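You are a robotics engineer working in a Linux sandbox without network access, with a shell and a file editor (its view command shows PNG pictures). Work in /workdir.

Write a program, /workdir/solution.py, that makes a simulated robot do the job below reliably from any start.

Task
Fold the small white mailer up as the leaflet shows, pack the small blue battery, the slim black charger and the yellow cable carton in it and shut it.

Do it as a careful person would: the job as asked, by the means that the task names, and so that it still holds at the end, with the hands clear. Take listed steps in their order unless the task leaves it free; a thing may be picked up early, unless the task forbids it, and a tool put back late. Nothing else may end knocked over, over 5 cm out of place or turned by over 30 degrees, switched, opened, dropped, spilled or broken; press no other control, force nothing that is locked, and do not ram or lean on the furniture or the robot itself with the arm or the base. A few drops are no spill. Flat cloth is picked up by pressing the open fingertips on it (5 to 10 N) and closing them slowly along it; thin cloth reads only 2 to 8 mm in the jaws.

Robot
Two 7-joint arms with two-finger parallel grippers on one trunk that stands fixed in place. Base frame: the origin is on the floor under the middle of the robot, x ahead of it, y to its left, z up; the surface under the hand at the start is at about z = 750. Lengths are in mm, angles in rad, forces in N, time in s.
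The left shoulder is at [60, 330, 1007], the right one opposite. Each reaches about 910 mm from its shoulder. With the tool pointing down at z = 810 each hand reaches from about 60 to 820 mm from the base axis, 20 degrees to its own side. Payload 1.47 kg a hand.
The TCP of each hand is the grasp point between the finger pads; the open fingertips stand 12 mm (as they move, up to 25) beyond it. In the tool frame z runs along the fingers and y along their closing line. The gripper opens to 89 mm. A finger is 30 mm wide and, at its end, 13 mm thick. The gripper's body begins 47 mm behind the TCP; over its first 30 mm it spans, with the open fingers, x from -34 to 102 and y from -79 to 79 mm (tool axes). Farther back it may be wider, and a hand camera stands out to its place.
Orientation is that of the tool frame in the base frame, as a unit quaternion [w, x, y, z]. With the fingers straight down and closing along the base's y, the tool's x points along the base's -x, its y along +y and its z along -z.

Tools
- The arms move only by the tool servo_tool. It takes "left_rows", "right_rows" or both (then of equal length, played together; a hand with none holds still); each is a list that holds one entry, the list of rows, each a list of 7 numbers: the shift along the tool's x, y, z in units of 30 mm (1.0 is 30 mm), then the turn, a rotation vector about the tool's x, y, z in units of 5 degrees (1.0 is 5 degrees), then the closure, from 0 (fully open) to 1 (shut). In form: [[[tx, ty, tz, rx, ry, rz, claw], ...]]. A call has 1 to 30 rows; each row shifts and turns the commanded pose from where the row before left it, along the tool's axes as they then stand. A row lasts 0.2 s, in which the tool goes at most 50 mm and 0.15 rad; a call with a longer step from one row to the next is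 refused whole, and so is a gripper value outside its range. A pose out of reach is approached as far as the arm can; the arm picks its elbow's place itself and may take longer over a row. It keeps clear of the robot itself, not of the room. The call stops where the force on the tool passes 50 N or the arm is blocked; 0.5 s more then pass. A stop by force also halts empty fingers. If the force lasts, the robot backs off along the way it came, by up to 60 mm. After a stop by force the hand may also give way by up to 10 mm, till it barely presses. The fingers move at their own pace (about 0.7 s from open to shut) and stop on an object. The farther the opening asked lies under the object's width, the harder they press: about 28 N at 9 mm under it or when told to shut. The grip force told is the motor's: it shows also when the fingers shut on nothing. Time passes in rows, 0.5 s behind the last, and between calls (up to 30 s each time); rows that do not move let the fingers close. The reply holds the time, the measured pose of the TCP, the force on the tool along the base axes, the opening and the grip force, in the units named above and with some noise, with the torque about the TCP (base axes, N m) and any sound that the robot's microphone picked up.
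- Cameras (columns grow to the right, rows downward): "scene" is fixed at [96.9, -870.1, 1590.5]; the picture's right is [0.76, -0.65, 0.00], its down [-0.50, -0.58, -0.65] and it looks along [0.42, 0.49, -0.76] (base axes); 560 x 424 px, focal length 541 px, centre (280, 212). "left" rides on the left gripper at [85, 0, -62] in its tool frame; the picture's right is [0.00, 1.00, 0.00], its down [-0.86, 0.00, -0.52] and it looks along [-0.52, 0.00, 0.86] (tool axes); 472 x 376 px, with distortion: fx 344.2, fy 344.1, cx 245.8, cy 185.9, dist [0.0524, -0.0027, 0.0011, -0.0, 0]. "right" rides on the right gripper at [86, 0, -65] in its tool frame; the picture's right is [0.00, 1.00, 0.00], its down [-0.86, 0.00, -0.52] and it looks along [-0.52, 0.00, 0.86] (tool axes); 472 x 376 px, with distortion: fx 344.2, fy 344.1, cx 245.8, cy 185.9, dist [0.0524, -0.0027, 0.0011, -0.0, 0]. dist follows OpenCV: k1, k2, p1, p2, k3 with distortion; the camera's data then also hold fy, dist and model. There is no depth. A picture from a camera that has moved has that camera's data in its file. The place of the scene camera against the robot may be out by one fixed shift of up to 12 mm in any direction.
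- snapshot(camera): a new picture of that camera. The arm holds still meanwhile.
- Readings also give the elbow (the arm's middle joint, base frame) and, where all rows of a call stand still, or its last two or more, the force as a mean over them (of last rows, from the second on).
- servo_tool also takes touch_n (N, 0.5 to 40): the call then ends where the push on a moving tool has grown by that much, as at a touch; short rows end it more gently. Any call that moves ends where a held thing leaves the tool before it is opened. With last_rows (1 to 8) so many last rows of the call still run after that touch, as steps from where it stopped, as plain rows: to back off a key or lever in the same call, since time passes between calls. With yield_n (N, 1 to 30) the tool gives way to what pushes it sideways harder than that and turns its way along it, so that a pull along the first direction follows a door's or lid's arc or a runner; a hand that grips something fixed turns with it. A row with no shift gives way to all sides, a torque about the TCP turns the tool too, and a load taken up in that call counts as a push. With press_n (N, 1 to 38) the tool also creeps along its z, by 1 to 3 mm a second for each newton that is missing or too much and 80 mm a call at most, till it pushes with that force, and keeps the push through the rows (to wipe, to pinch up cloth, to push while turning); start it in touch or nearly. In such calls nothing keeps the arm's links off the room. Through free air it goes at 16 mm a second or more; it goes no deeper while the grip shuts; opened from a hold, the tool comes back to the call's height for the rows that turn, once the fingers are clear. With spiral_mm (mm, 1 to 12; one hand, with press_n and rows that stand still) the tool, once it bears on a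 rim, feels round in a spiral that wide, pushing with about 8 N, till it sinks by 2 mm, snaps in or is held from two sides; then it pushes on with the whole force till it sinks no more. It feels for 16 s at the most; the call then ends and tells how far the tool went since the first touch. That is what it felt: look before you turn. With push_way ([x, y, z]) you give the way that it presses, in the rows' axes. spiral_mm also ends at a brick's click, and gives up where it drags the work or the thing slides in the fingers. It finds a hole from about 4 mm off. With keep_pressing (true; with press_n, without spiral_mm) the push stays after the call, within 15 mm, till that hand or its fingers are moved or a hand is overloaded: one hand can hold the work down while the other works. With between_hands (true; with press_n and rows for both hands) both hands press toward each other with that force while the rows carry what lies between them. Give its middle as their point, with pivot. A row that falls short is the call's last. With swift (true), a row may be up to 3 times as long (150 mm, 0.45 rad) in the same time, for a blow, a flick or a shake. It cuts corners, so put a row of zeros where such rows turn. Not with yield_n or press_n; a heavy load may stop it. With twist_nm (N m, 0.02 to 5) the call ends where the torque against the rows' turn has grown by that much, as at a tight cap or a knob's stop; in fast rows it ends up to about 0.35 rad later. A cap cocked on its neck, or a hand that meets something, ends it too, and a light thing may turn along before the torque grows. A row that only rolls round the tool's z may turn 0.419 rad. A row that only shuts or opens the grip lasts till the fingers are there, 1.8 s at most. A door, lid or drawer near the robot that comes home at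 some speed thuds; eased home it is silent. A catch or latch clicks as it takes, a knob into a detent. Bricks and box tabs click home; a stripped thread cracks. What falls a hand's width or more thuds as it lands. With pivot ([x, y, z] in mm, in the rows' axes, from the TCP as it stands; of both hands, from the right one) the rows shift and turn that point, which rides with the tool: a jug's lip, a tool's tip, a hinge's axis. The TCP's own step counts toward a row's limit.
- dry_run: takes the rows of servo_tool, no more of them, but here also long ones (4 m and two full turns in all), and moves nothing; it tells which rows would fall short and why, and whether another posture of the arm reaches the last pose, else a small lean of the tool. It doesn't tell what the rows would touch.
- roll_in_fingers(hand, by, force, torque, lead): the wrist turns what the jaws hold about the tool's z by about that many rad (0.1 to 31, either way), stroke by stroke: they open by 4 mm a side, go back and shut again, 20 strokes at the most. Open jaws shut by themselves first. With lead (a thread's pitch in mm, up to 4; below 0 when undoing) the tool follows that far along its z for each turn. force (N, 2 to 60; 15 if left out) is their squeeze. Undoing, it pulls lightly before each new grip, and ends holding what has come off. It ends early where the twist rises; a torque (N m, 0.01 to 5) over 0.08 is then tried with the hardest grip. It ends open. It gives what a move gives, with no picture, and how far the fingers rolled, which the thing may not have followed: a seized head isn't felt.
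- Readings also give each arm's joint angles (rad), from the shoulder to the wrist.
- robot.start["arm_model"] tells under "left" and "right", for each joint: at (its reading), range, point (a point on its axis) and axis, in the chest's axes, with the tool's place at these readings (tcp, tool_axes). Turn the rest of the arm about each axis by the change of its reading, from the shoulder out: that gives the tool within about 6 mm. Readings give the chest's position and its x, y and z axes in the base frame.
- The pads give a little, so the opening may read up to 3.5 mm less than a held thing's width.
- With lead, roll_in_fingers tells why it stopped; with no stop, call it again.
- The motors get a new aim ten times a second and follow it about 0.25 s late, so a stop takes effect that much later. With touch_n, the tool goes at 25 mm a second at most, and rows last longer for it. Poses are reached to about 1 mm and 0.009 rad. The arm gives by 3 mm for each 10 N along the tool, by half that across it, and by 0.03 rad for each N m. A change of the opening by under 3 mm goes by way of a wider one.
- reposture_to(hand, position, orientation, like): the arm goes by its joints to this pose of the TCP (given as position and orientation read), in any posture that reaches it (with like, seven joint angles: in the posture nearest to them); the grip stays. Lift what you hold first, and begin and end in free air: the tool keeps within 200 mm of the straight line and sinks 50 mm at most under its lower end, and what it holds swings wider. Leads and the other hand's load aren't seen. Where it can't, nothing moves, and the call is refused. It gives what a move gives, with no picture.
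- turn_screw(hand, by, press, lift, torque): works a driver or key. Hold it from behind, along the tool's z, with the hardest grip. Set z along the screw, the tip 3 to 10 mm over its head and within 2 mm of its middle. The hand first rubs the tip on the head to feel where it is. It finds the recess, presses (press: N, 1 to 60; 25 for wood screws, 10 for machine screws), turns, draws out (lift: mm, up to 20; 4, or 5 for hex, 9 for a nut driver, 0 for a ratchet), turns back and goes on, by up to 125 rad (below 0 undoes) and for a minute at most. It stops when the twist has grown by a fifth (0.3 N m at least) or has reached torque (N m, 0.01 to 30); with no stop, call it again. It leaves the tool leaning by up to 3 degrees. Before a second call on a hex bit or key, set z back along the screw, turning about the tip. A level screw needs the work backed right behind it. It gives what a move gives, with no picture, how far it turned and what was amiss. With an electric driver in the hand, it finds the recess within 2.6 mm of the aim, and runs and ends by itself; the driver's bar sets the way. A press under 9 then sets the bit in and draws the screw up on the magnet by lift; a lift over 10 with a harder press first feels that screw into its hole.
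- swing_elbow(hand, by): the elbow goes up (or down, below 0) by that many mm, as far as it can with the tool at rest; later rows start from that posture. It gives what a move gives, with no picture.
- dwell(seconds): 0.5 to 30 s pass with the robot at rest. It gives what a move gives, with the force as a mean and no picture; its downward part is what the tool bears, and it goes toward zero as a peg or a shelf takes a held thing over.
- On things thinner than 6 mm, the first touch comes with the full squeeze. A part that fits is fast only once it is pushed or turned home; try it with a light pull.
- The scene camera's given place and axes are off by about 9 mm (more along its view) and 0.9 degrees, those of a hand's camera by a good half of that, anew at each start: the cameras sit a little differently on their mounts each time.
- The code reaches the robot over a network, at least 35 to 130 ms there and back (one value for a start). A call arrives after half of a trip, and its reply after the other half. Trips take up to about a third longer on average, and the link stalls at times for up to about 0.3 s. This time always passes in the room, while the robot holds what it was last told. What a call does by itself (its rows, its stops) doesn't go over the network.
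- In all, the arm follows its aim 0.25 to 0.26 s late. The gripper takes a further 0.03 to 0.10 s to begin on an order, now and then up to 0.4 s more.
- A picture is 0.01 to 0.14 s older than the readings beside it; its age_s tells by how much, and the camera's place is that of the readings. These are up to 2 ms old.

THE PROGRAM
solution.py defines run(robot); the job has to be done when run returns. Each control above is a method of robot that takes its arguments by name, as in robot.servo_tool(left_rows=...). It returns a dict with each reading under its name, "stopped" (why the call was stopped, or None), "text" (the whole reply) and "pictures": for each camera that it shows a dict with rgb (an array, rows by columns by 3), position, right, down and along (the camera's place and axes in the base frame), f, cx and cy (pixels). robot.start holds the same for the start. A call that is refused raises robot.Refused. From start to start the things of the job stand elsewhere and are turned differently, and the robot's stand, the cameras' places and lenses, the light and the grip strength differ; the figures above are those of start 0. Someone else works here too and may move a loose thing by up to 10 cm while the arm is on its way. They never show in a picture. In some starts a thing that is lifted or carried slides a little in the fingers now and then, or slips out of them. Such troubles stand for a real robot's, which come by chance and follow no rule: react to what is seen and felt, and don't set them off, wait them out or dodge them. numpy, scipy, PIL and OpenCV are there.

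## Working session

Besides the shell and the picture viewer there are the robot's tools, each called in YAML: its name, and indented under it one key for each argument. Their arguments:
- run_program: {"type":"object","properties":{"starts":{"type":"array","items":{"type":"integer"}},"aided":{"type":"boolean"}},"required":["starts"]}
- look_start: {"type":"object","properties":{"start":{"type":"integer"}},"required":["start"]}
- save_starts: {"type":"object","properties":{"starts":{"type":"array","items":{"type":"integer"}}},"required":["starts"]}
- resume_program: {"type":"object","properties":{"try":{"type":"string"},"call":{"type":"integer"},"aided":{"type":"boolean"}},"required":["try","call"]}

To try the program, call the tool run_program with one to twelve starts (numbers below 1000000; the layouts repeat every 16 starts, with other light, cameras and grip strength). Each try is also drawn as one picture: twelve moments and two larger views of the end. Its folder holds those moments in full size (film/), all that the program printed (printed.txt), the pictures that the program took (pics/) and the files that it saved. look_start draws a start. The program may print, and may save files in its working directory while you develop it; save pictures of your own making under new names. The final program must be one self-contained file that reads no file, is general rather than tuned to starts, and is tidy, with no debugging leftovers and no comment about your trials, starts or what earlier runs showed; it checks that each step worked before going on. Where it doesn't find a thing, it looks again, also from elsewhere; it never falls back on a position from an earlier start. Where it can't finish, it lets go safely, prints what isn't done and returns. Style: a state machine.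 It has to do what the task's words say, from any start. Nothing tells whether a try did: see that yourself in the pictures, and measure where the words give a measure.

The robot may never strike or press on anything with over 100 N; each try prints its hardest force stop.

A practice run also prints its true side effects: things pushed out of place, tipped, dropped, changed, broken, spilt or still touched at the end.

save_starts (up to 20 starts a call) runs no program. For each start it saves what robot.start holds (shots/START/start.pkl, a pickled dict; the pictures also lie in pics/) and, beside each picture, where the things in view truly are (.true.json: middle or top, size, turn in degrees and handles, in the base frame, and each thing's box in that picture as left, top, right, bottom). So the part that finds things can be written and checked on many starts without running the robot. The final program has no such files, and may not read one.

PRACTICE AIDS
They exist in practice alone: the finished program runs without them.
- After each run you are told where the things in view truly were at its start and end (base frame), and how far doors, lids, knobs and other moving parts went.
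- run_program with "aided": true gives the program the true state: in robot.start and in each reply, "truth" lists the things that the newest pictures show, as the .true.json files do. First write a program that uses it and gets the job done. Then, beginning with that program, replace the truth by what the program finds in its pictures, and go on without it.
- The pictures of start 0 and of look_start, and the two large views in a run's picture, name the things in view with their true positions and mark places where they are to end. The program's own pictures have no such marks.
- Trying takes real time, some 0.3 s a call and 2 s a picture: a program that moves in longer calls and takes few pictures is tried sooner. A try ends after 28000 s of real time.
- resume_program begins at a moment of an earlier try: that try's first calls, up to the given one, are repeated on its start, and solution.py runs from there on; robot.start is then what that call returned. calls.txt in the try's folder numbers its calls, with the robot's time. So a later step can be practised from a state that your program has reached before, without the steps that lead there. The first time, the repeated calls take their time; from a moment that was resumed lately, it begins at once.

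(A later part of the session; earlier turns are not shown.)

View /workdir/pics/scenes0.png

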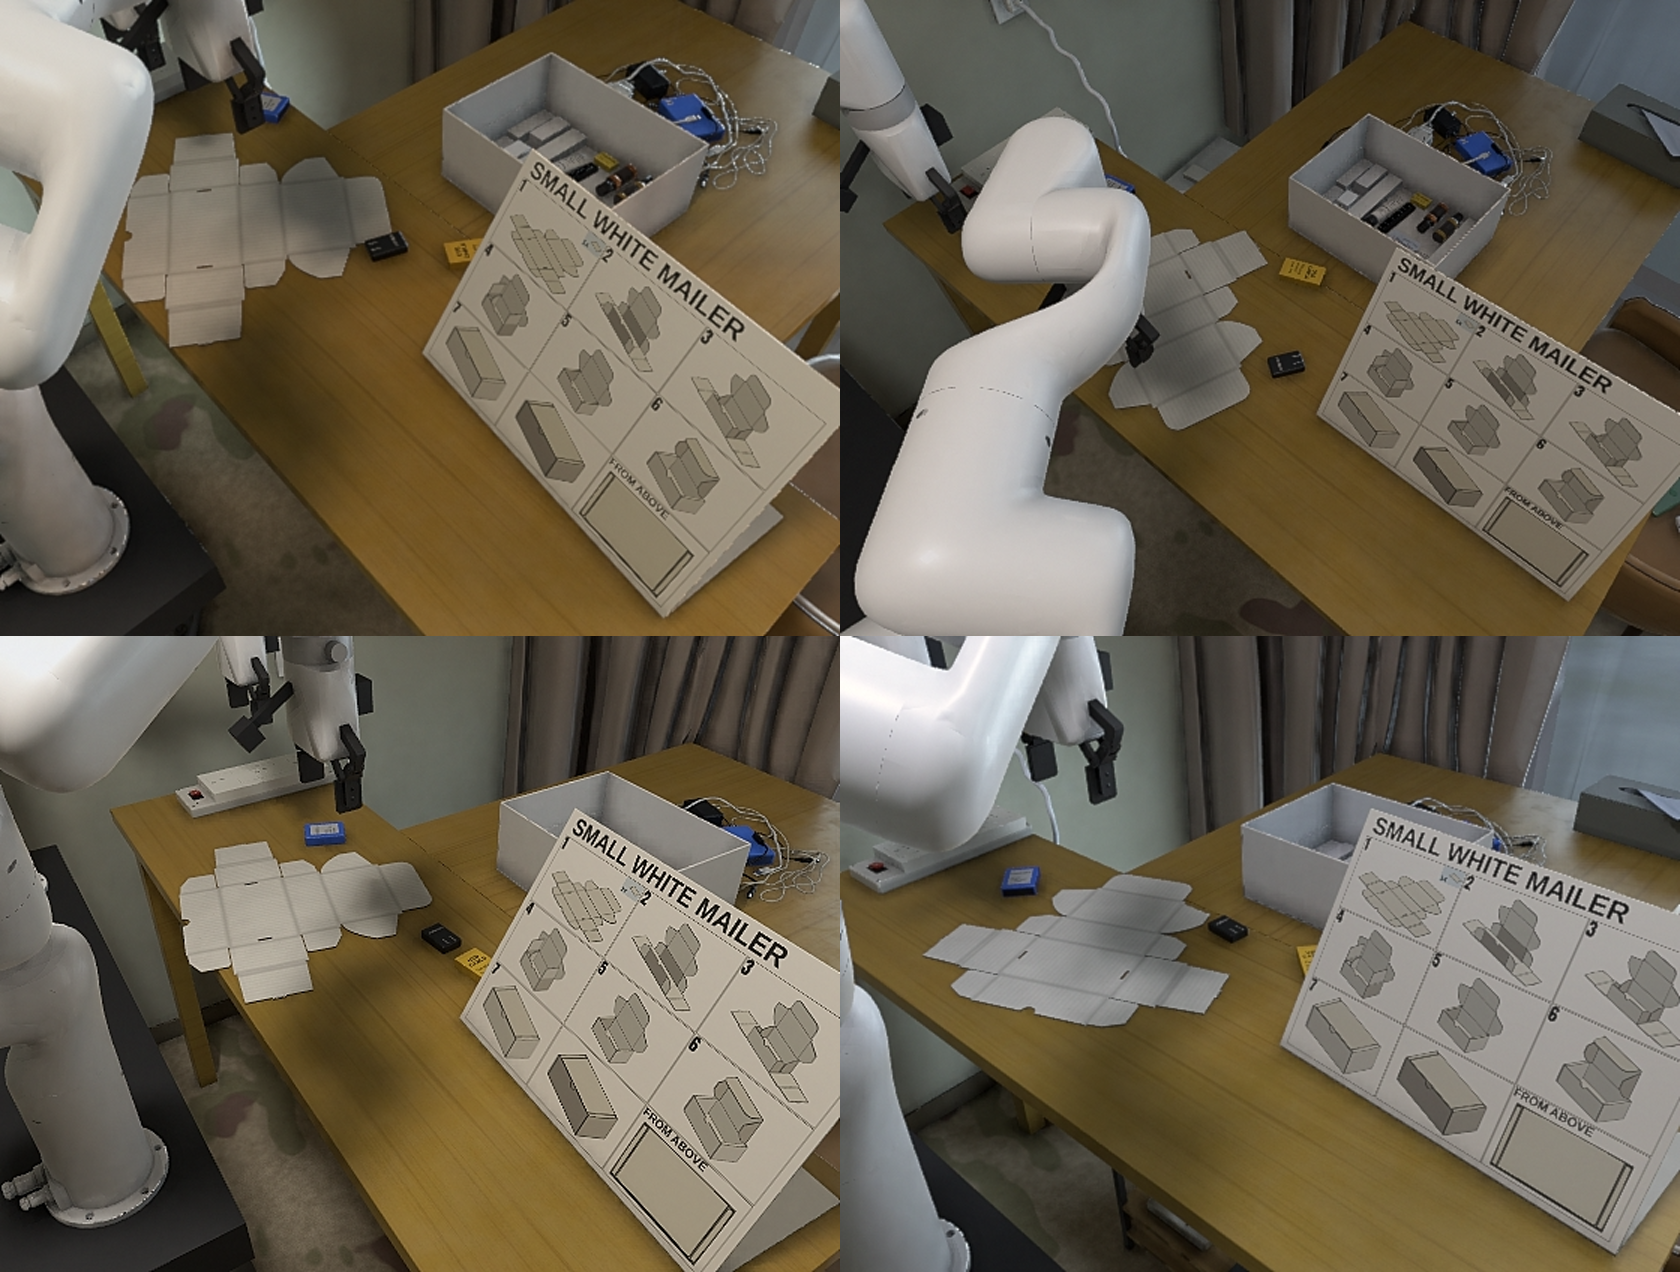

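View /workdir/pics/scenes1.png

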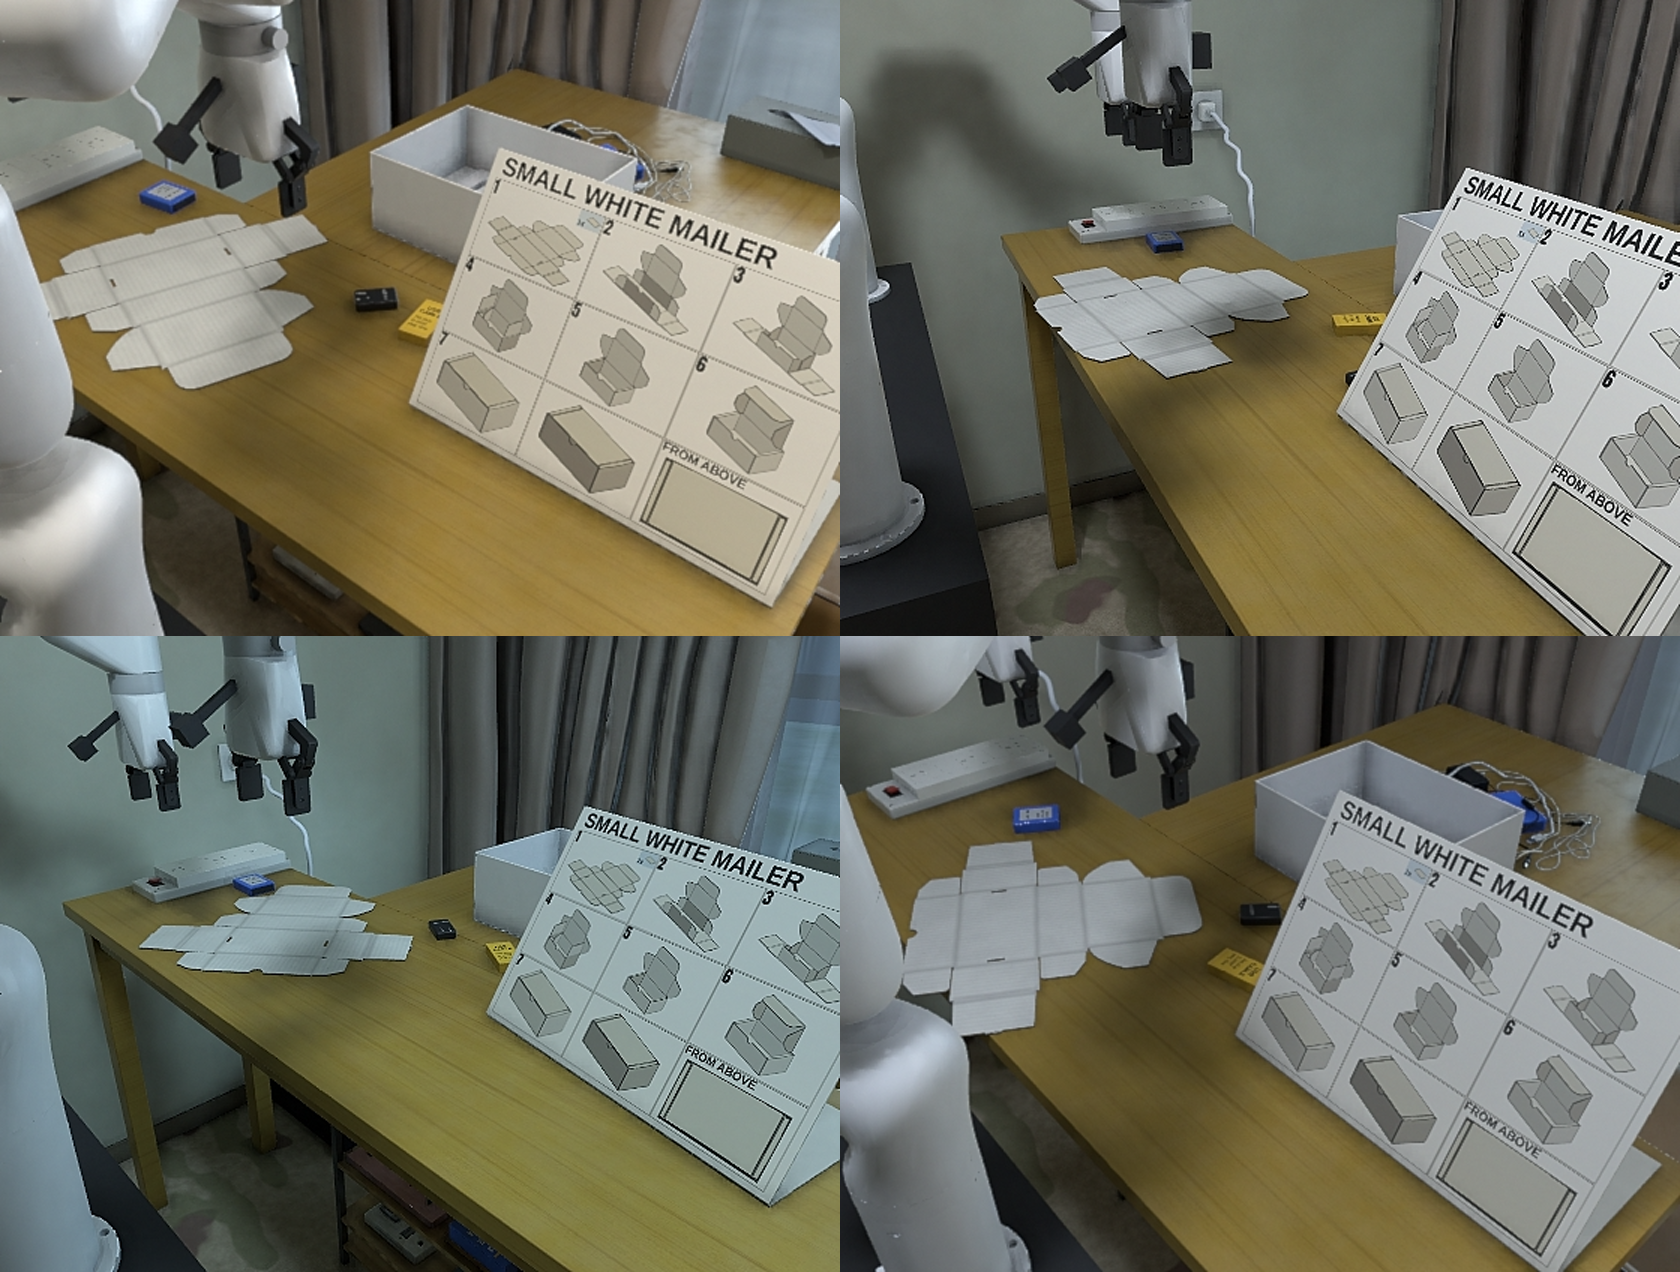

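View /workdir/pics/scenes2.png

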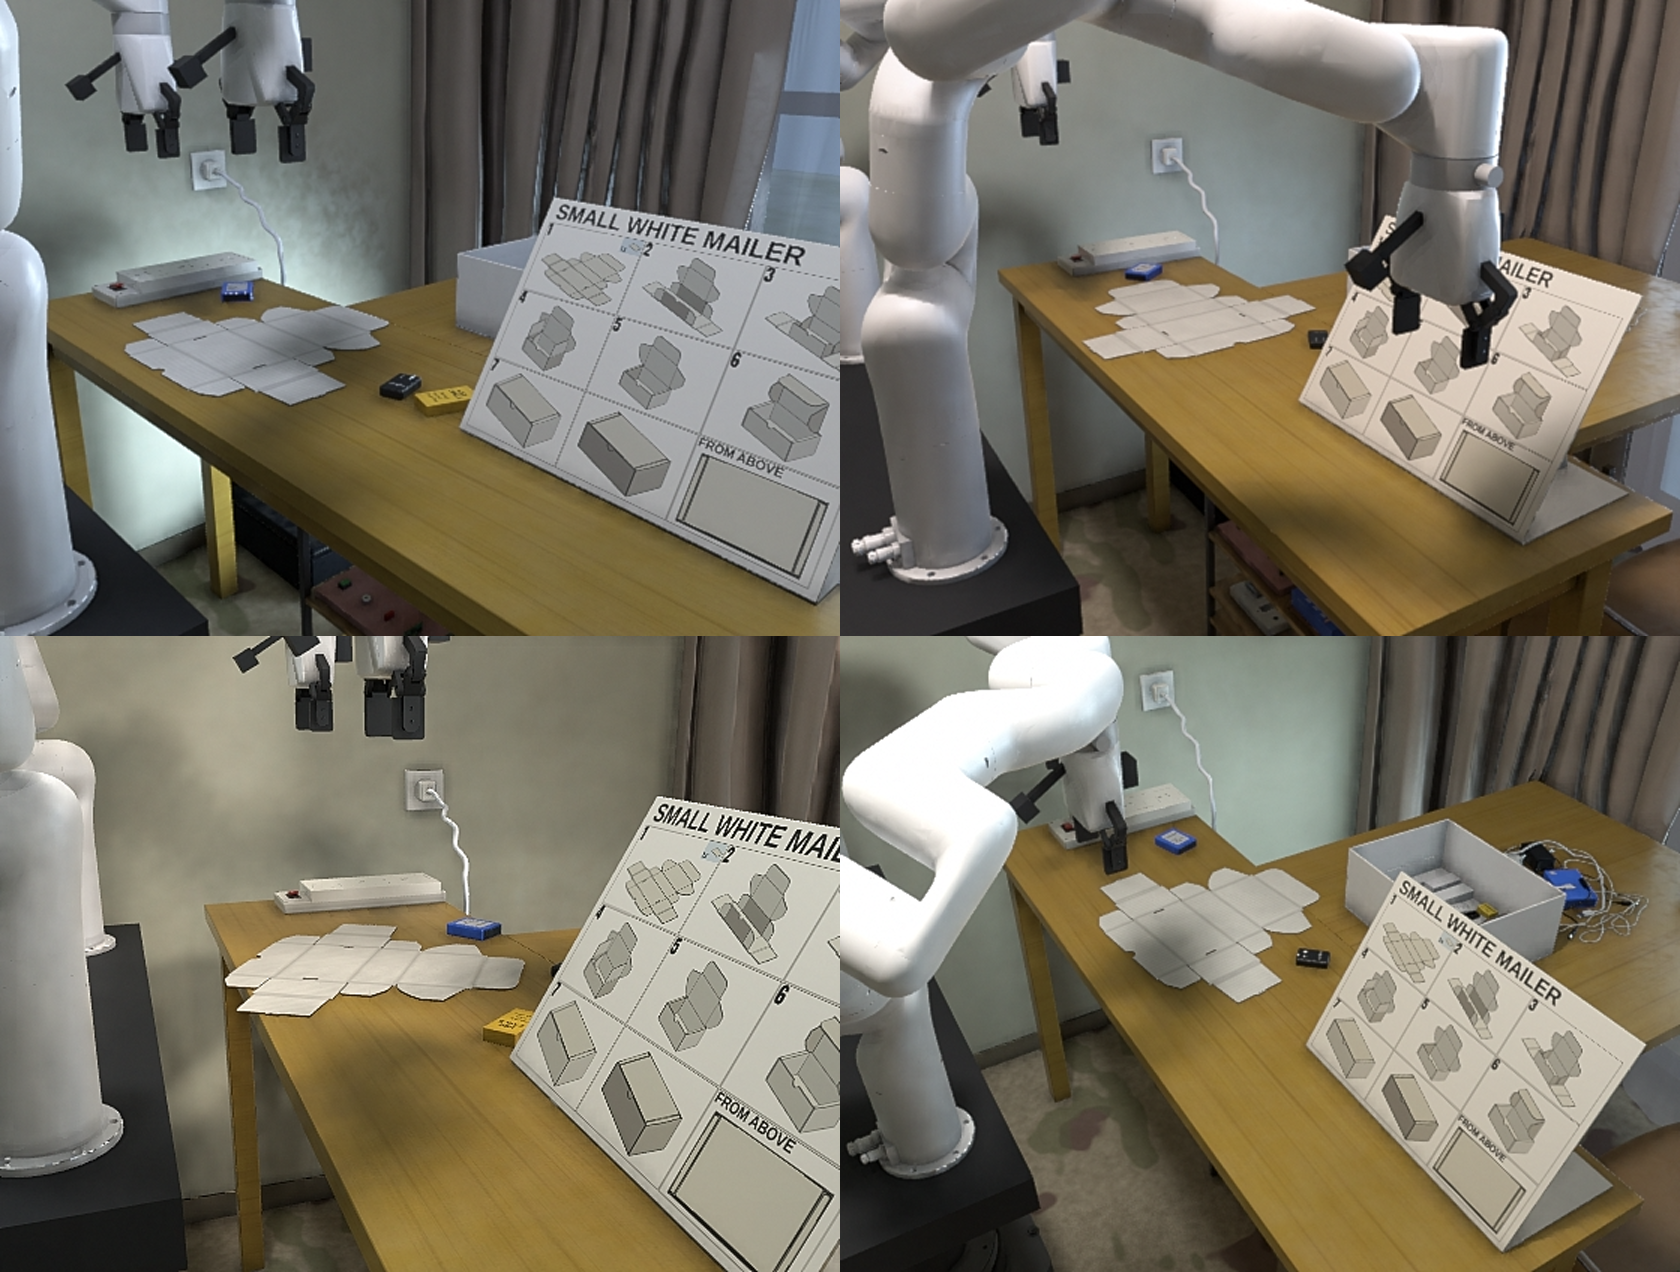

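View /workdir/pics/scenes3.png

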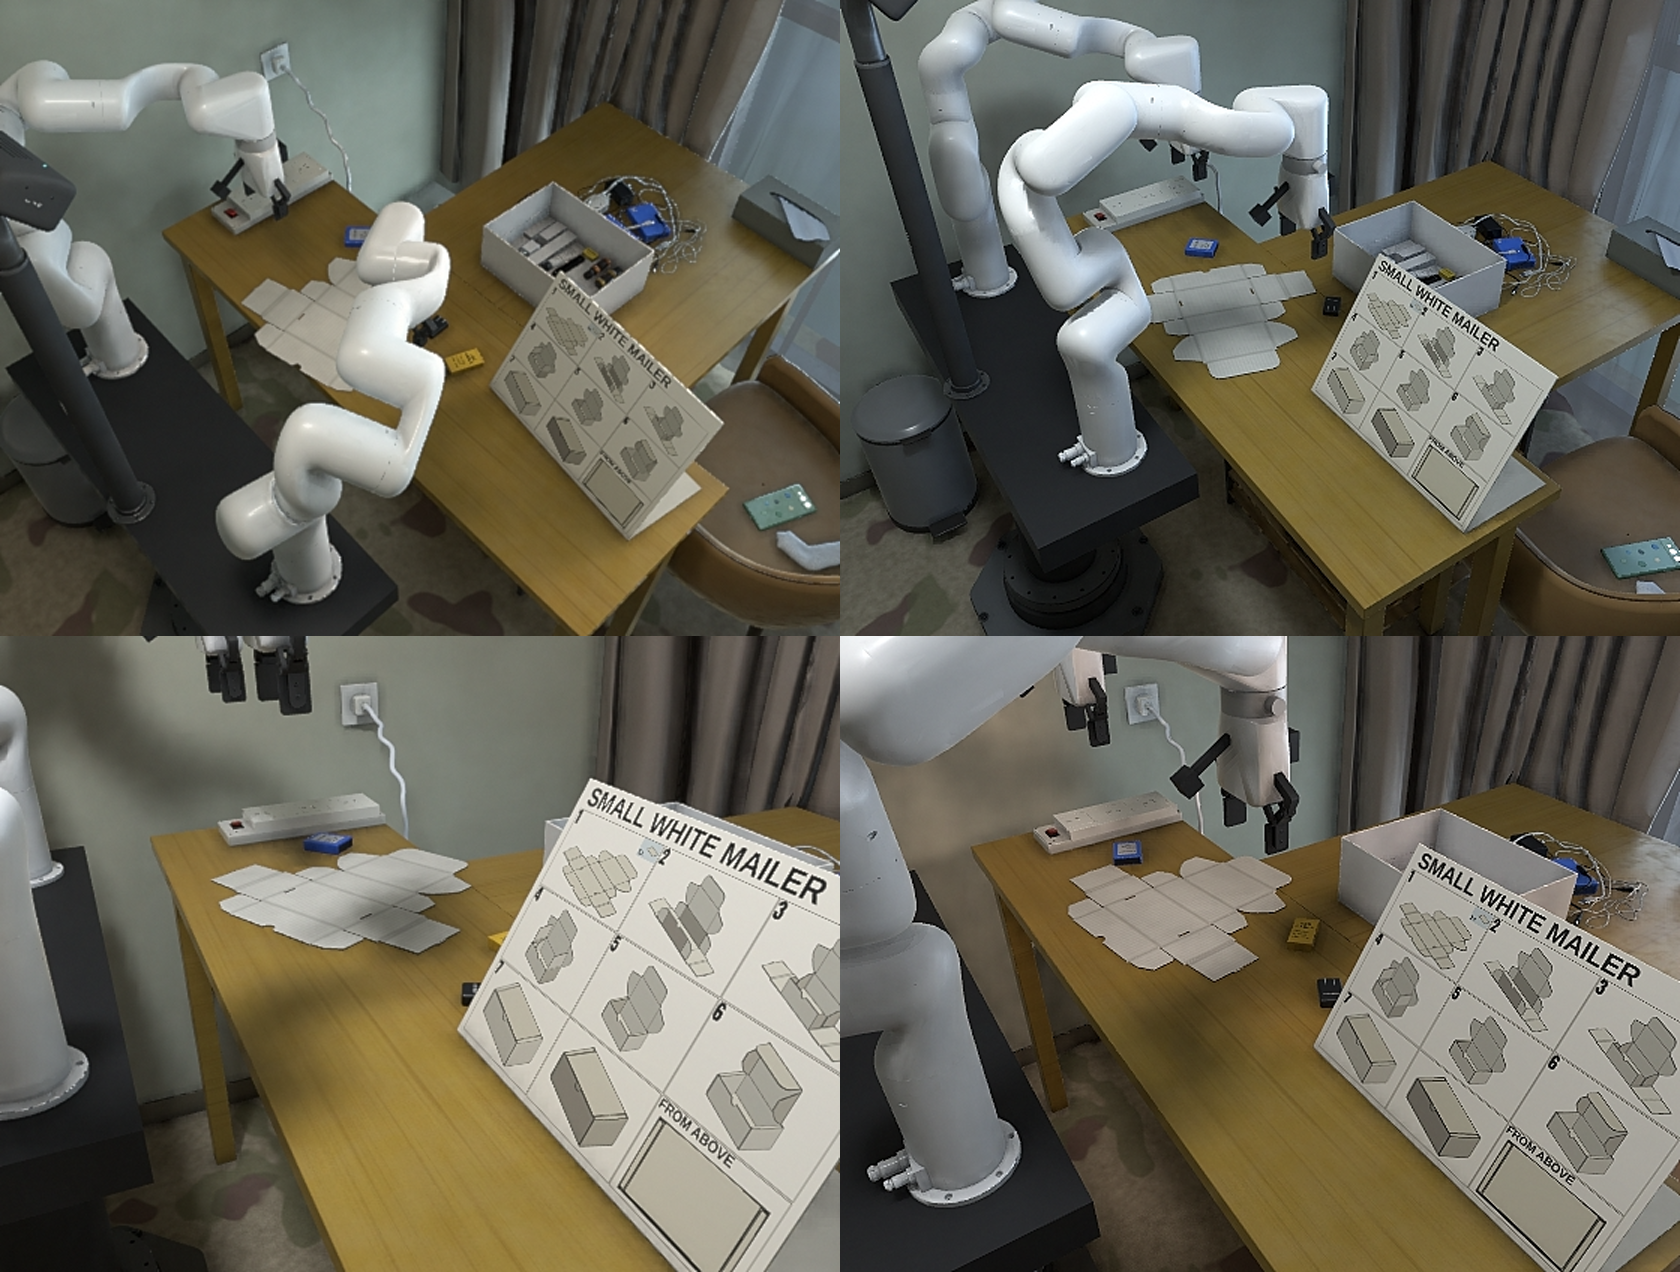

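```bash
mkdir -p /workdir/dev && cd /workdir/dev && cat > lib0.py <<'E'
import math, time, pickle
import numpy as np
import cv2
from scipy.spatial.transform import Rotation as Rot, Slerp

DOWN = np.array([[-1., 0, 0], [0, 1, 0], [0, 0, -1]])

def unit(v):
    v = np.asarray(v, float); return v / np.linalg.norm(v)
def rot(axis, deg):
    return Rot.from_rotvec(unit(axis) * math.radians(deg)).as_matrix()
def quat_to_mat(q):
    return Rot.from_quat([q[1], q[2], q[3], q[0]]).as_matrix()
def mat_to_quat(R):
    q = Rot.from_matrix(R).as_quat(); return [float(q[3]), float(q[0]), float(q[1]), float(q[2])]

class Bot:
    def __init__(s, robot):
        s.r = robot; s.last = robot.start; s.claw = {h: max(0., 1 - robot.start[h+'_width']/89.) for h in ('left','right')}
        s.n = 0
    def pose(s, h):
        return np.array(s.last[h+'_position'], float), quat_to_mat(s.last[h+'_orientation'])
    def rows(s, start, way, claw0, step=40., turn=0.13):
        p, R = start; out = []; c = claw0
        for w in way:
            p1, R1 = np.asarray(w[0], float), w[1]
            c1 = c if len(w) < 3 or w[2] is None else w[2]
            rv = Rot.from_matrix(R.T @ R1).as_rotvec()
            n = max(1, math.ceil(np.linalg.norm(p1 - p) / step), math.ceil(np.linalg.norm(rv) / turn))
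            if len(w) > 3: n = max(n, w[3])
            d = (p1 - p) / n; dR = Rot.from_rotvec(rv / n).as_matrix()
            for i in range(n):
                out.append([*(R.T @ d / 30), *(np.degrees(rv / n) / 5), c1]); R = R @ dR
            p, R, c = p1, R1, c1
        return [[float(x) for x in r] for r in out]
    def go(s, left=None, right=None, step=40., turn=0.13, **kw):
        rows = {h: s.rows(s.pose(h), w, s.claw[h], step, turn) for h, w in (('left', left), ('right', right)) if w}
        n = max(len(r) for r in rows.values())
        for h, r in rows.items():
            r += [[0.]*6 + [r[-1][6]]] * (n - len(r)); s.claw[h] = r[-1][6]
        for i in range(0, n, 30):
            s.last = s.r.servo_tool(**{h + '_rows': [r[i:i+30]] for h, r in rows.items()}, **kw); s.n += 1
            if s.last['stopped']: print('STOP', s.last['stopped']); break
        return s.last
    def snap(s, cam):
        r = s.r.snapshot(camera=cam); s.n += 1
        return r
    def say(s, tag, hs=('left','right')):
        L = s.last
        print(f'[{s.n}] {tag} t={L["clock"]}', *[f'{h[0]}: p={L[h+"_position"]} F={L[h+"_ft_force"]} w={L[h+"_width"]}' for h in hs])

def look_pose(eye, along, down_hint):
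    """tool pose for camera at eye looking along"""
    a = unit(along); d = unit(np.asarray(down_hint, float) - a * np.dot(a, down_hint)); r = np.cross(d, a)
    C = np.column_stack([r, d, a])
    Ct = np.column_stack([[0, 1, 0], [-0.856, 0, -0.517], [-0.517, 0, 0.856]])
    R = Rot.from_matrix(C @ Ct.T).as_matrix()
    return np.asarray(eye, float) - R @ np.array([85, 0, -63.]), R
E
cat > e1.py <<'E'
def run(robot):
    b = Bot(robot)
    print(robot.start.keys())
    for t in robot.start.get('truth', []): print(t)
    b.go(right=[((330,-420,1090), DOWN)], left=[look_pose((490,-10,1200),(0,0,-1),(1,0,0))])
    print(b.last['text']); print(b.last.keys(), b.last['pictures'].keys())
    r = b.snap('left'); print(r['text']); print({k:v for k,v in r['pictures']['left'].items() if k!='rgb'})
    b.go(left=[look_pose((430,70,1000),(0,0,-1),(1,0,0))]); b.snap('left')
    b.go(left=[look_pose((580,-80,1000),(0,0,-1),(1,0,0))]); b.snap('left')
    b.go(left=[((400,250,1000), DOWN)])
    for eye, tgt in [((330,-500,1080),(560,-620,880)), ((380,-450,1060),(560,-520,940)), ((300,-620,1040),(470,-700,900))]:
        b.go(right=[look_pose(eye, np.subtract(tgt, eye), (1,0,1))]); b.say('x'); r = b.snap('right')
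        for t in r.get('truth', []):
            if 'leaf' in t['name']: print(t)
    b.snap('scene')
E
cat > build.sh <<'E'
#!/bin/bash
cd /workdir/dev; cat "$@" > /workdir/solution.py; python3 -m py_compile /workdir/solution.py
E
chmod +x build.sh; python3 - <<'E'
import json,numpy as np
c=json.load(open('/workdir/shots/0/pics/000_scene.json'))
def hit(u,v,z):
    d=np.array(c['along'])+np.array(c['right'])*(u-c['cx'])/c['f']+np.array(c['down'])*(v-c['cy'])/c['f']
    p=np.array(c['position']); return p+d*(z-p[2])/d[2]
print(hit(423/1.5,355/1.5,750),hit(665/1.5,615/1.5,750),hit(532/1.5,148/1.5,1015))
print('table edge',hit(170/1.5,345/1.5,750),hit(420/1.5,630/1.5,750))
E
```

```text
[ 521.89143837 -379.78754504  750.        ] [ 490.59788504 -800.86742409  750.        ] [ 674.30280278 -390.56076833 1015.        ]
table edge [ 278.83168118 -149.71696423  750.        ] [ 287.64334781 -647.3286346   750.        ]
```

```bash
cd /workdir/dev && sed -i 's/for eye, tgt in .*/for eye, tgt in [((290,-590,1090),(600,-590,880)), ((400,-480,1060),(620,-480,920)), ((400,-690,1060),(620,-690,920)), ((370,-690,970),(560,-690,840)), ((370,-490,970),(560,-490,840))]:/; s/(330,-420,1090)/(330,-520,1090)/' e1.py && ./build.sh lib0.py e1.py
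```

```text
(no output)
```

run_program:
  starts: [0]
  aided: true

```text
start 0: the program ran to its end; ended at 17 s after 18 calls; force stops 0; side effects: none; picture: runs/002_start0/film.png
truly, at the start (base frame, mm): small white mailer middle [433.0, -15.0, 751.0], turned -122.0 degrees; small blue battery middle [664.0, 162.0, 759.0], turned 31.0 degrees; small white mailer inside top [436.0, -17.0, 753.0], turned -122.0 degrees; slim black charger middle [604.0, -228.0, 758.0], turned -109.0 degrees; yellow cable carton middle [686.0, -320.0, 758.0], turned 59.0 degrees; small white mailer left front ear middle [420.0, 120.0, 751.0], turned to -0.0 degrees (shut 90.0, open 0.0); small white mailer left outer wall middle [496.0, 87.0, 751.0], turned to -0.0 degrees (shut 90.0, open 0.0); small white mailer left wall top middle [515.0, 117.0, 751.0], turned to -0.0 degrees (shut 90.0, open 0.0); small white mailer left inner wall middle [533.0, 146.0, 751.0], turned to -0.0 degrees (shut 90.0, open 0.0); small white mailer front wall middle [362.0, 29.0, 751.0], turned to 0.0 degrees (shut 90.0, open 0.0); small white mailer left back ear middle [559.0, 33.0, 751.0], turned to 0.0 degrees (shut 90.0, open 0.0); small white mailer back wall middle [503.0, -59.0, 751.0], turned to -0.0 degrees (shut 90.0, open 0.0); small white mailer left lid wing middle [625.0, -17.0, 751.0], turned to 0.0 degrees (shut 90.0, open 0.0); small white mailer right front ear middle [306.0, -63.0, 751.0], turned to -0.0 degrees (shut 90.0, open 0.0); small white mailer right outer wall middle [369.0, -116.0, 751.0], turned to -0.0 degrees (shut 90.0, open 0.0); small white mailer lid middle [572.0, -102.0, 751.0], turned to -0.0 degrees (shut 90.0, open 0.0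)
truly, at the end (base frame, mm): small white mailer middle [433.0, -15.0, 751.0], turned -122.0 degrees; small blue battery middle [664.0, 162.0, 759.0], turned 31.0 degrees; small white mailer inside top [436.0, -17.0, 753.0], turned -122.0 degrees; yellow cable carton middle [686.0, -320.0, 758.0], turned 59.0 degrees; mailer leaflet middle [590.0, -623.0, 883.0], turned -96.0 degrees; red switch of the socket block middle [430.0, 355.0, 778.0], turned to -12.0 degrees (shut -12.0, open 12.0); small white mailer left front ear middle [420.0, 120.0, 751.0], turned to -0.0 degrees (shut 90.0, open 0.0); small white mailer left inner wall middle [533.0, 146.0, 751.0], turned to -0.0 degrees (shut 90.0, open 0.0); small white mailer left wall top middle [515.0, 117.0, 751.0], turned to -0.0 degrees (shut 90.0, open 0.0); small white mailer left outer wall middle [496.0, 87.0, 751.0], turned to -0.0 degrees (shut 90.0, open 0.0); small white mailer front wall middle [362.0, 29.0, 751.0], turned to 0.0 degrees (shut 90.0, open 0.0); small white mailer left back ear middle [559.0, 33.0, 751.0], turned to 0.0 degrees (shut 90.0, open 0.0); small white mailer right lid wing middle [519.0, -186.0, 751.0], turned to 0.0 degrees (shut 90.0, open 0.0); small white mailer right back ear middle [445.0, -149.0, 751.0], turned to 0.0 degrees (shut 90.0, open 0.0); small white mailer right inner wall middle [333.0, -175.0, 751.0], turned to -0.0 degrees (shut 90.0, open 0.0); small white mailer back wall middle [503.0, -59.0, 751.0], turned to -0.0 degrees (shut 90.0, open 0.0)
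truly, parts that move: small white mailer left front ear turns from 90 (shut) to 0 (open) degrees: -0 at the start, -0 to -0 on the way, -0 at the end; small white mailer left outer wall turns from 90 (shut) to 0 (open) degrees: -0 at the start, -0 to -0 on the way, -0 at the end; small white mailer left wall top turns from 90 (shut) to 0 (open) degrees: -0 at the start, -0 to -0 on the way, -0 at the end; small white mailer left inner wall turns from 90 (shut) to 0 (open) degrees: -0 at the start, -0 to -0 on the way, -0 at the end; small white mailer front wall turns from 90 (shut) to 0 (open) degrees: 0 at the start, 0 to 0 on the way, 0 at the end; small white mailer left back ear turns from 90 (shut) to 0 (open) degrees: 0 at the start, 0 to 0 on the way, 0 at the end; small white mailer back wall turns from 90 (shut) to 0 (open) degrees: -0 at the start, -0 to -0 on the way, -0 at the end; small white mailer left lid wing turns from 90 (shut) to 0 (open) degrees: 0 at the start, 0 to 0 on the way, 0 at the end
ft joints allow a turn about the tool's z of: [0.524, -5.585]
right joints allow a turn about the tool's z of: [6.283, -1.222]
chest position: [-0.1, 0.1, 1006.9]
chest axes: [[1.0, -0.0001, 0.0001], [0.0001, 1.0, -0.0001], [-0.0001, 0.0001, 1.0]]
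dict_keys(['stopped', 'text', 'clock', 'left_position', 'left_orientation', 'left_ft_force', 'left_torque', 'left_width', 'left_gripper_force', 'left_joint angles', 'left_elbow', 'left hand out of reach, approached as far as the arm can', 'right_position', 'right_orientation', 'right_ft_force', 'right_torque', 'right_width', 'right_gripper_force', 'right_joint angles', 'right_elbow', "left joints allow a turn about the tool's z of", "right joints allow a turn about the tool's z of", 'chest position', 'chest axes', 'truth', 'pictures']) dict_keys([])
taken
{'position': array([ 459. ,   16.2, 1168.7]), 'right': array([ 0.0012,  1.    , -0.0029]), 'down': array([ 9.918e-01, -8.000e-04,  1.274e-01]), 'along': array([ 0.1273, -0.0031, -0.9918]), 'f': 344.2, 'cx': 245.8, 'cy': 185.9, 'fy': 344.1, 'dist': array([ 0.0524, -0.0027,  0.0011, -0.    ,  0.    ]), 'model': 'radial', 'age_s': 0.102}
[8] x t=10.2 l: p=[402.4, 248.4, 997.9] F=[-0.5, 0.5, -0.4] w=88.9 r: p=[390.9, -592.0, 1069.5] F=[0.7, -0.3, 0.3] w=88.9
{'name': 'mailer leaflet', 'centre': [590.0, -623.0, 883.0], 'size': [420.0, 193.0, 265.0], 'yaw': -96.0, 'tilt': 0, 'foot_top_z': [750.0, 1015.0]}
[10] x t=11.8 l: p=[402.3, 248.1, 998.0] F=[-1.1, -0.2, -0.4] w=88.9 r: p=[503.9, -483.7, 1040.5] F=[0.8, 0.8, -0.8] w=88.9
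{'name': 'mailer leaflet', 'centre': [590.0, -623.0, 883.0], 'size': [420.0, 193.0, 265.0], 'yaw': -96.0, 'tilt': 0, 'foot_top_z': [750.0, 1015.0]}
[12] x t=13.9 l: p=[402.3, 248.2, 998.0] F=[0.2, 0.2, -0.1] w=88.9 r: p=[501.3, -674.1, 1041.2] F=[-0.6, -0.9, -0.1] w=88.9
{'name': 'mailer leaflet', 'centre': [590.0, -623.0, 883.0], 'size': [420.0, 193.0, 265.0], 'yaw': -96.0, 'tilt': 0, 'foot_top_z': [750.0, 1015.0]}
[14] x t=14.8 l: p=[402.3, 248.0, 998.0] F=[-0.4, 0.3, 0.3] w=88.9 r: p=[499.8, -676.5, 1035.5] F=[0.3, 0.2, 0.3] w=88.9
{'name': 'mailer leaflet', 'centre': [590.0, -623.0, 883.0], 'size': [420.0, 193.0, 265.0], 'yaw': -96.0, 'tilt': 0, 'foot_top_z': [750.0, 1015.0]}
[16] x t=16.6 l: p=[402.3, 247.9, 998.0] F=[0.2, -0.5, 0.5] w=88.9 r: p=[475.7, -489.5, 948.4] F=[0.6, -0.8, -0.3] w=88.9
{'name': 'mailer leaflet', 'centre': [590.0, -623.0, 883.0], 'size': [420.0, 193.0, 265.0], 'yaw': -96.0, 'tilt': 0, 'foot_top_z': [750.0, 1015.0]}
```

```bash
cd /workdir/runs/002_start0; ls . pics film; cat calls.txt | cut -c1-250 | head -20; grep -v "^{'name" printed.txt | head -30 | cut -c1-250; python3 - <<'E'
import cv2,glob,numpy as np
f=sorted(glob.glob('pics/*.png')); print(f)
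E
```

```text
.:
calls.txt
film
film.png
pics
printed.txt
solution.py

film:
00_0s.png
01_0s.png
02_6s.png
03_6s.png
04_6s.png
05_12s.png
06_12s.png
07_17s.png
08_17s.png
09_17s.png
10_17s.png
11_17s.png

pics:
000_left.json
000_left.png
000_right.json
000_right.png
000_scene.json
000_scene.png
002_left.json
002_left.png
004_left.json
004_left.png
007_left.json
007_left.png
010_right.json
010_right.png
013_right.json
013_right.png
015_right.json
015_right.png
017_right.json
017_right.png
019_right.json
019_right.png
020_scene.json
020_scene.png
1 1.8 s servo_tool
2 1.8 s snapshot
3 3.8 s servo_tool
4 3.8 s snapshot
5 5.5 s servo_tool
6 5.5 s snapshot
7 8.2 s servo_tool
8 10.2 s servo_tool
9 10.2 s snapshot
10 11.8 s servo_tool
11 11.9 s snapshot
12 13.9 s servo_tool
13 14.0 s snapshot
14 14.8 s servo_tool
15 14.8 s snapshot
16 16.6 s servo_tool
17 16.7 s snapshot
18 16.8 s snapshot
dict_keys(['stopped', 'text', 'clock', 'left_position', 'left_orientation', 'left_ft_force', 'left_torque', 'left_width', 'left_gripper_force', 'left_joint angles', 'left_elbow', 'right_position', 'right_orientation', 'right_ft_force', 'right_torque'
clock: 1.8
left_position: [512.1, 15.8, 1077.6]
left_orientation: [-0.206, 0.001, 0.979, -0.001]
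left_ft_force: [-0.4, 0.8, 0.9]
left_torque: [0.0, -0.05, -0.02]
left_width: 88.9
left_gripper_force: 0.1
left_joint angles: [0.473, 0.867, 0.113, 0.419, 0.164, 2.206, -2.506]
left_elbow: [285.7, 208.1, 1158.6]
left hand out of reach, approached as far as the arm can: row 4 (row 4: the arm is stretched; short by 7.0 mm and 0.017 rad)
right_position: [378.5, -346.3, 1089.3]
right_orientation: [0.0, 0.0, 1.0, 0.0]
right_ft_force: [0.3, -0.2, -0.9]
right_torque: [-0.04, -0.03, -0.02]
right_width: 88.9
right_gripper_force: 0.1
right_joint angles: [1.164, -0.88, -0.733, 2.143, -0.548, 1.707, -2.581]
right_elbow: [13.3, -529.0, 1221.3]
left joints allow a turn about the tool's z of: [0.524, -5.585]
right joints allow a turn about the tool's z of: [6.283, -1.222]
chest position: [-0.1, 0.1, 1006.9]
chest axes: [[1.0, -0.0001, 0.0001], [0.0001, 1.0, -0.0001], [-0.0001, 0.0001, 1.0]]
dict_keys(['stopped', 'text', 'clock', 'left_position', 'left_orientation', 'left_ft_force', 'left_torque', 'left_width', 'left_gripper_force', 'left_joint angles', 'left_elbow', 'left hand out of reach, approached as far as the arm can', 'right_posi
taken
{'position': array([ 459. ,   16.2, 1168.7]), 'right': array([ 0.0012,  1.    , -0.0029]), 'down': array([ 9.918e-01, -8.000e-04,  1.274e-01]), 'along': array([ 0.1273, -0.0031, -0.9918]), 'f': 344.2, 'cx': 245.8, 'cy': 185.9, 'fy': 344.1, 'dist': ar
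[8] x t=10.2 l: p=[402.4, 248.4, 997.9] F=[-0.5, 0.5, -0.4] w=88.9 r: p=[390.9, -592.0, 1069.5] F=[0.7, -0.3, 0.3] w=88.9
[10] x t=11.8 l: p=[402.3, 248.1, 998.0] F=[-1.1, -0.2, -0.4] w=88.9 r: p=[503.9, -483.7, 1040.5] F=[0.8, 0.8, -0.8] w=88.9
[12] x t=13.9 l: p=[402.3, 248.2, 998.0] F=[0.2, 0.2, -0.1] w=88.9 r: p=[501.3, -674.1, 1041.2] F=[-0.6, -0.9, -0.1] w=88.9
[14] x t=14.8 l: p=[402.3, 248.0, 998.0] F=[-0.4, 0.3, 0.3] w=88.9 r: p=[499.8, -676.5, 1035.5] F=[0.3, 0.2, 0.3] w=88.9
['pics/000_left.png', 'pics/000_right.png', 'pics/000_scene.png', 'pics/002_left.png', 'pics/004_left.png', 'pics/007_left.png', 'pics/010_right.png', 'pics/013_right.png', 'pics/015_right.png', 'pics/017_right.png', 'pics/019_right.png', 'pics/020_scene.png']
```

```bash
cd /workdir/dev; cat > mont.py <<'E'
import sys,cv2,numpy as np
# usage: mont.py out cols scale files...  (suffix @r rotates 180)
out,cols,sc=sys.argv[1],int(sys.argv[2]),float(sys.argv[3])
ims=[]
for f in sys.argv[4:]:
    r=f.endswith('@r'); f=f[:-2] if r else f
    im=cv2.imread(f)
    if r: im=im[::-1,::-1].copy()
    im=cv2.resize(im,None,fx=sc,fy=sc,interpolation=cv2.INTER_CUBIC if sc>1 else cv2.INTER_AREA)
    cv2.putText(im,f.split('/')[-1][:-4],(4,14),0,0.5,(0,255,255),1); ims.append(im)
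H=max(i.shape[0] for i in ims); W=max(i.shape[1] for i in ims)
rows=(len(ims)+cols-1)//cols
M=np.zeros((rows*H,cols*W,3),np.uint8)
for k,i in enumerate(ims): M[k//cols*H:k//cols*H+i.shape[0],k%cols*W:k%cols*W+i.shape[1]]=i
cv2.imwrite('/workdir/pics/'+out+'.png',M)
E
P=../runs/002_start0/pics; python3 mont.py a 2 1.7 $P/013_right.png@r $P/015_right.png@r $P/019_right.png@r $P/010_right.png@r; python3 mont.py b 3 1.3 $P/002_left.png $P/004_left.png $P/007_left.png
```

```text
(no output)
```

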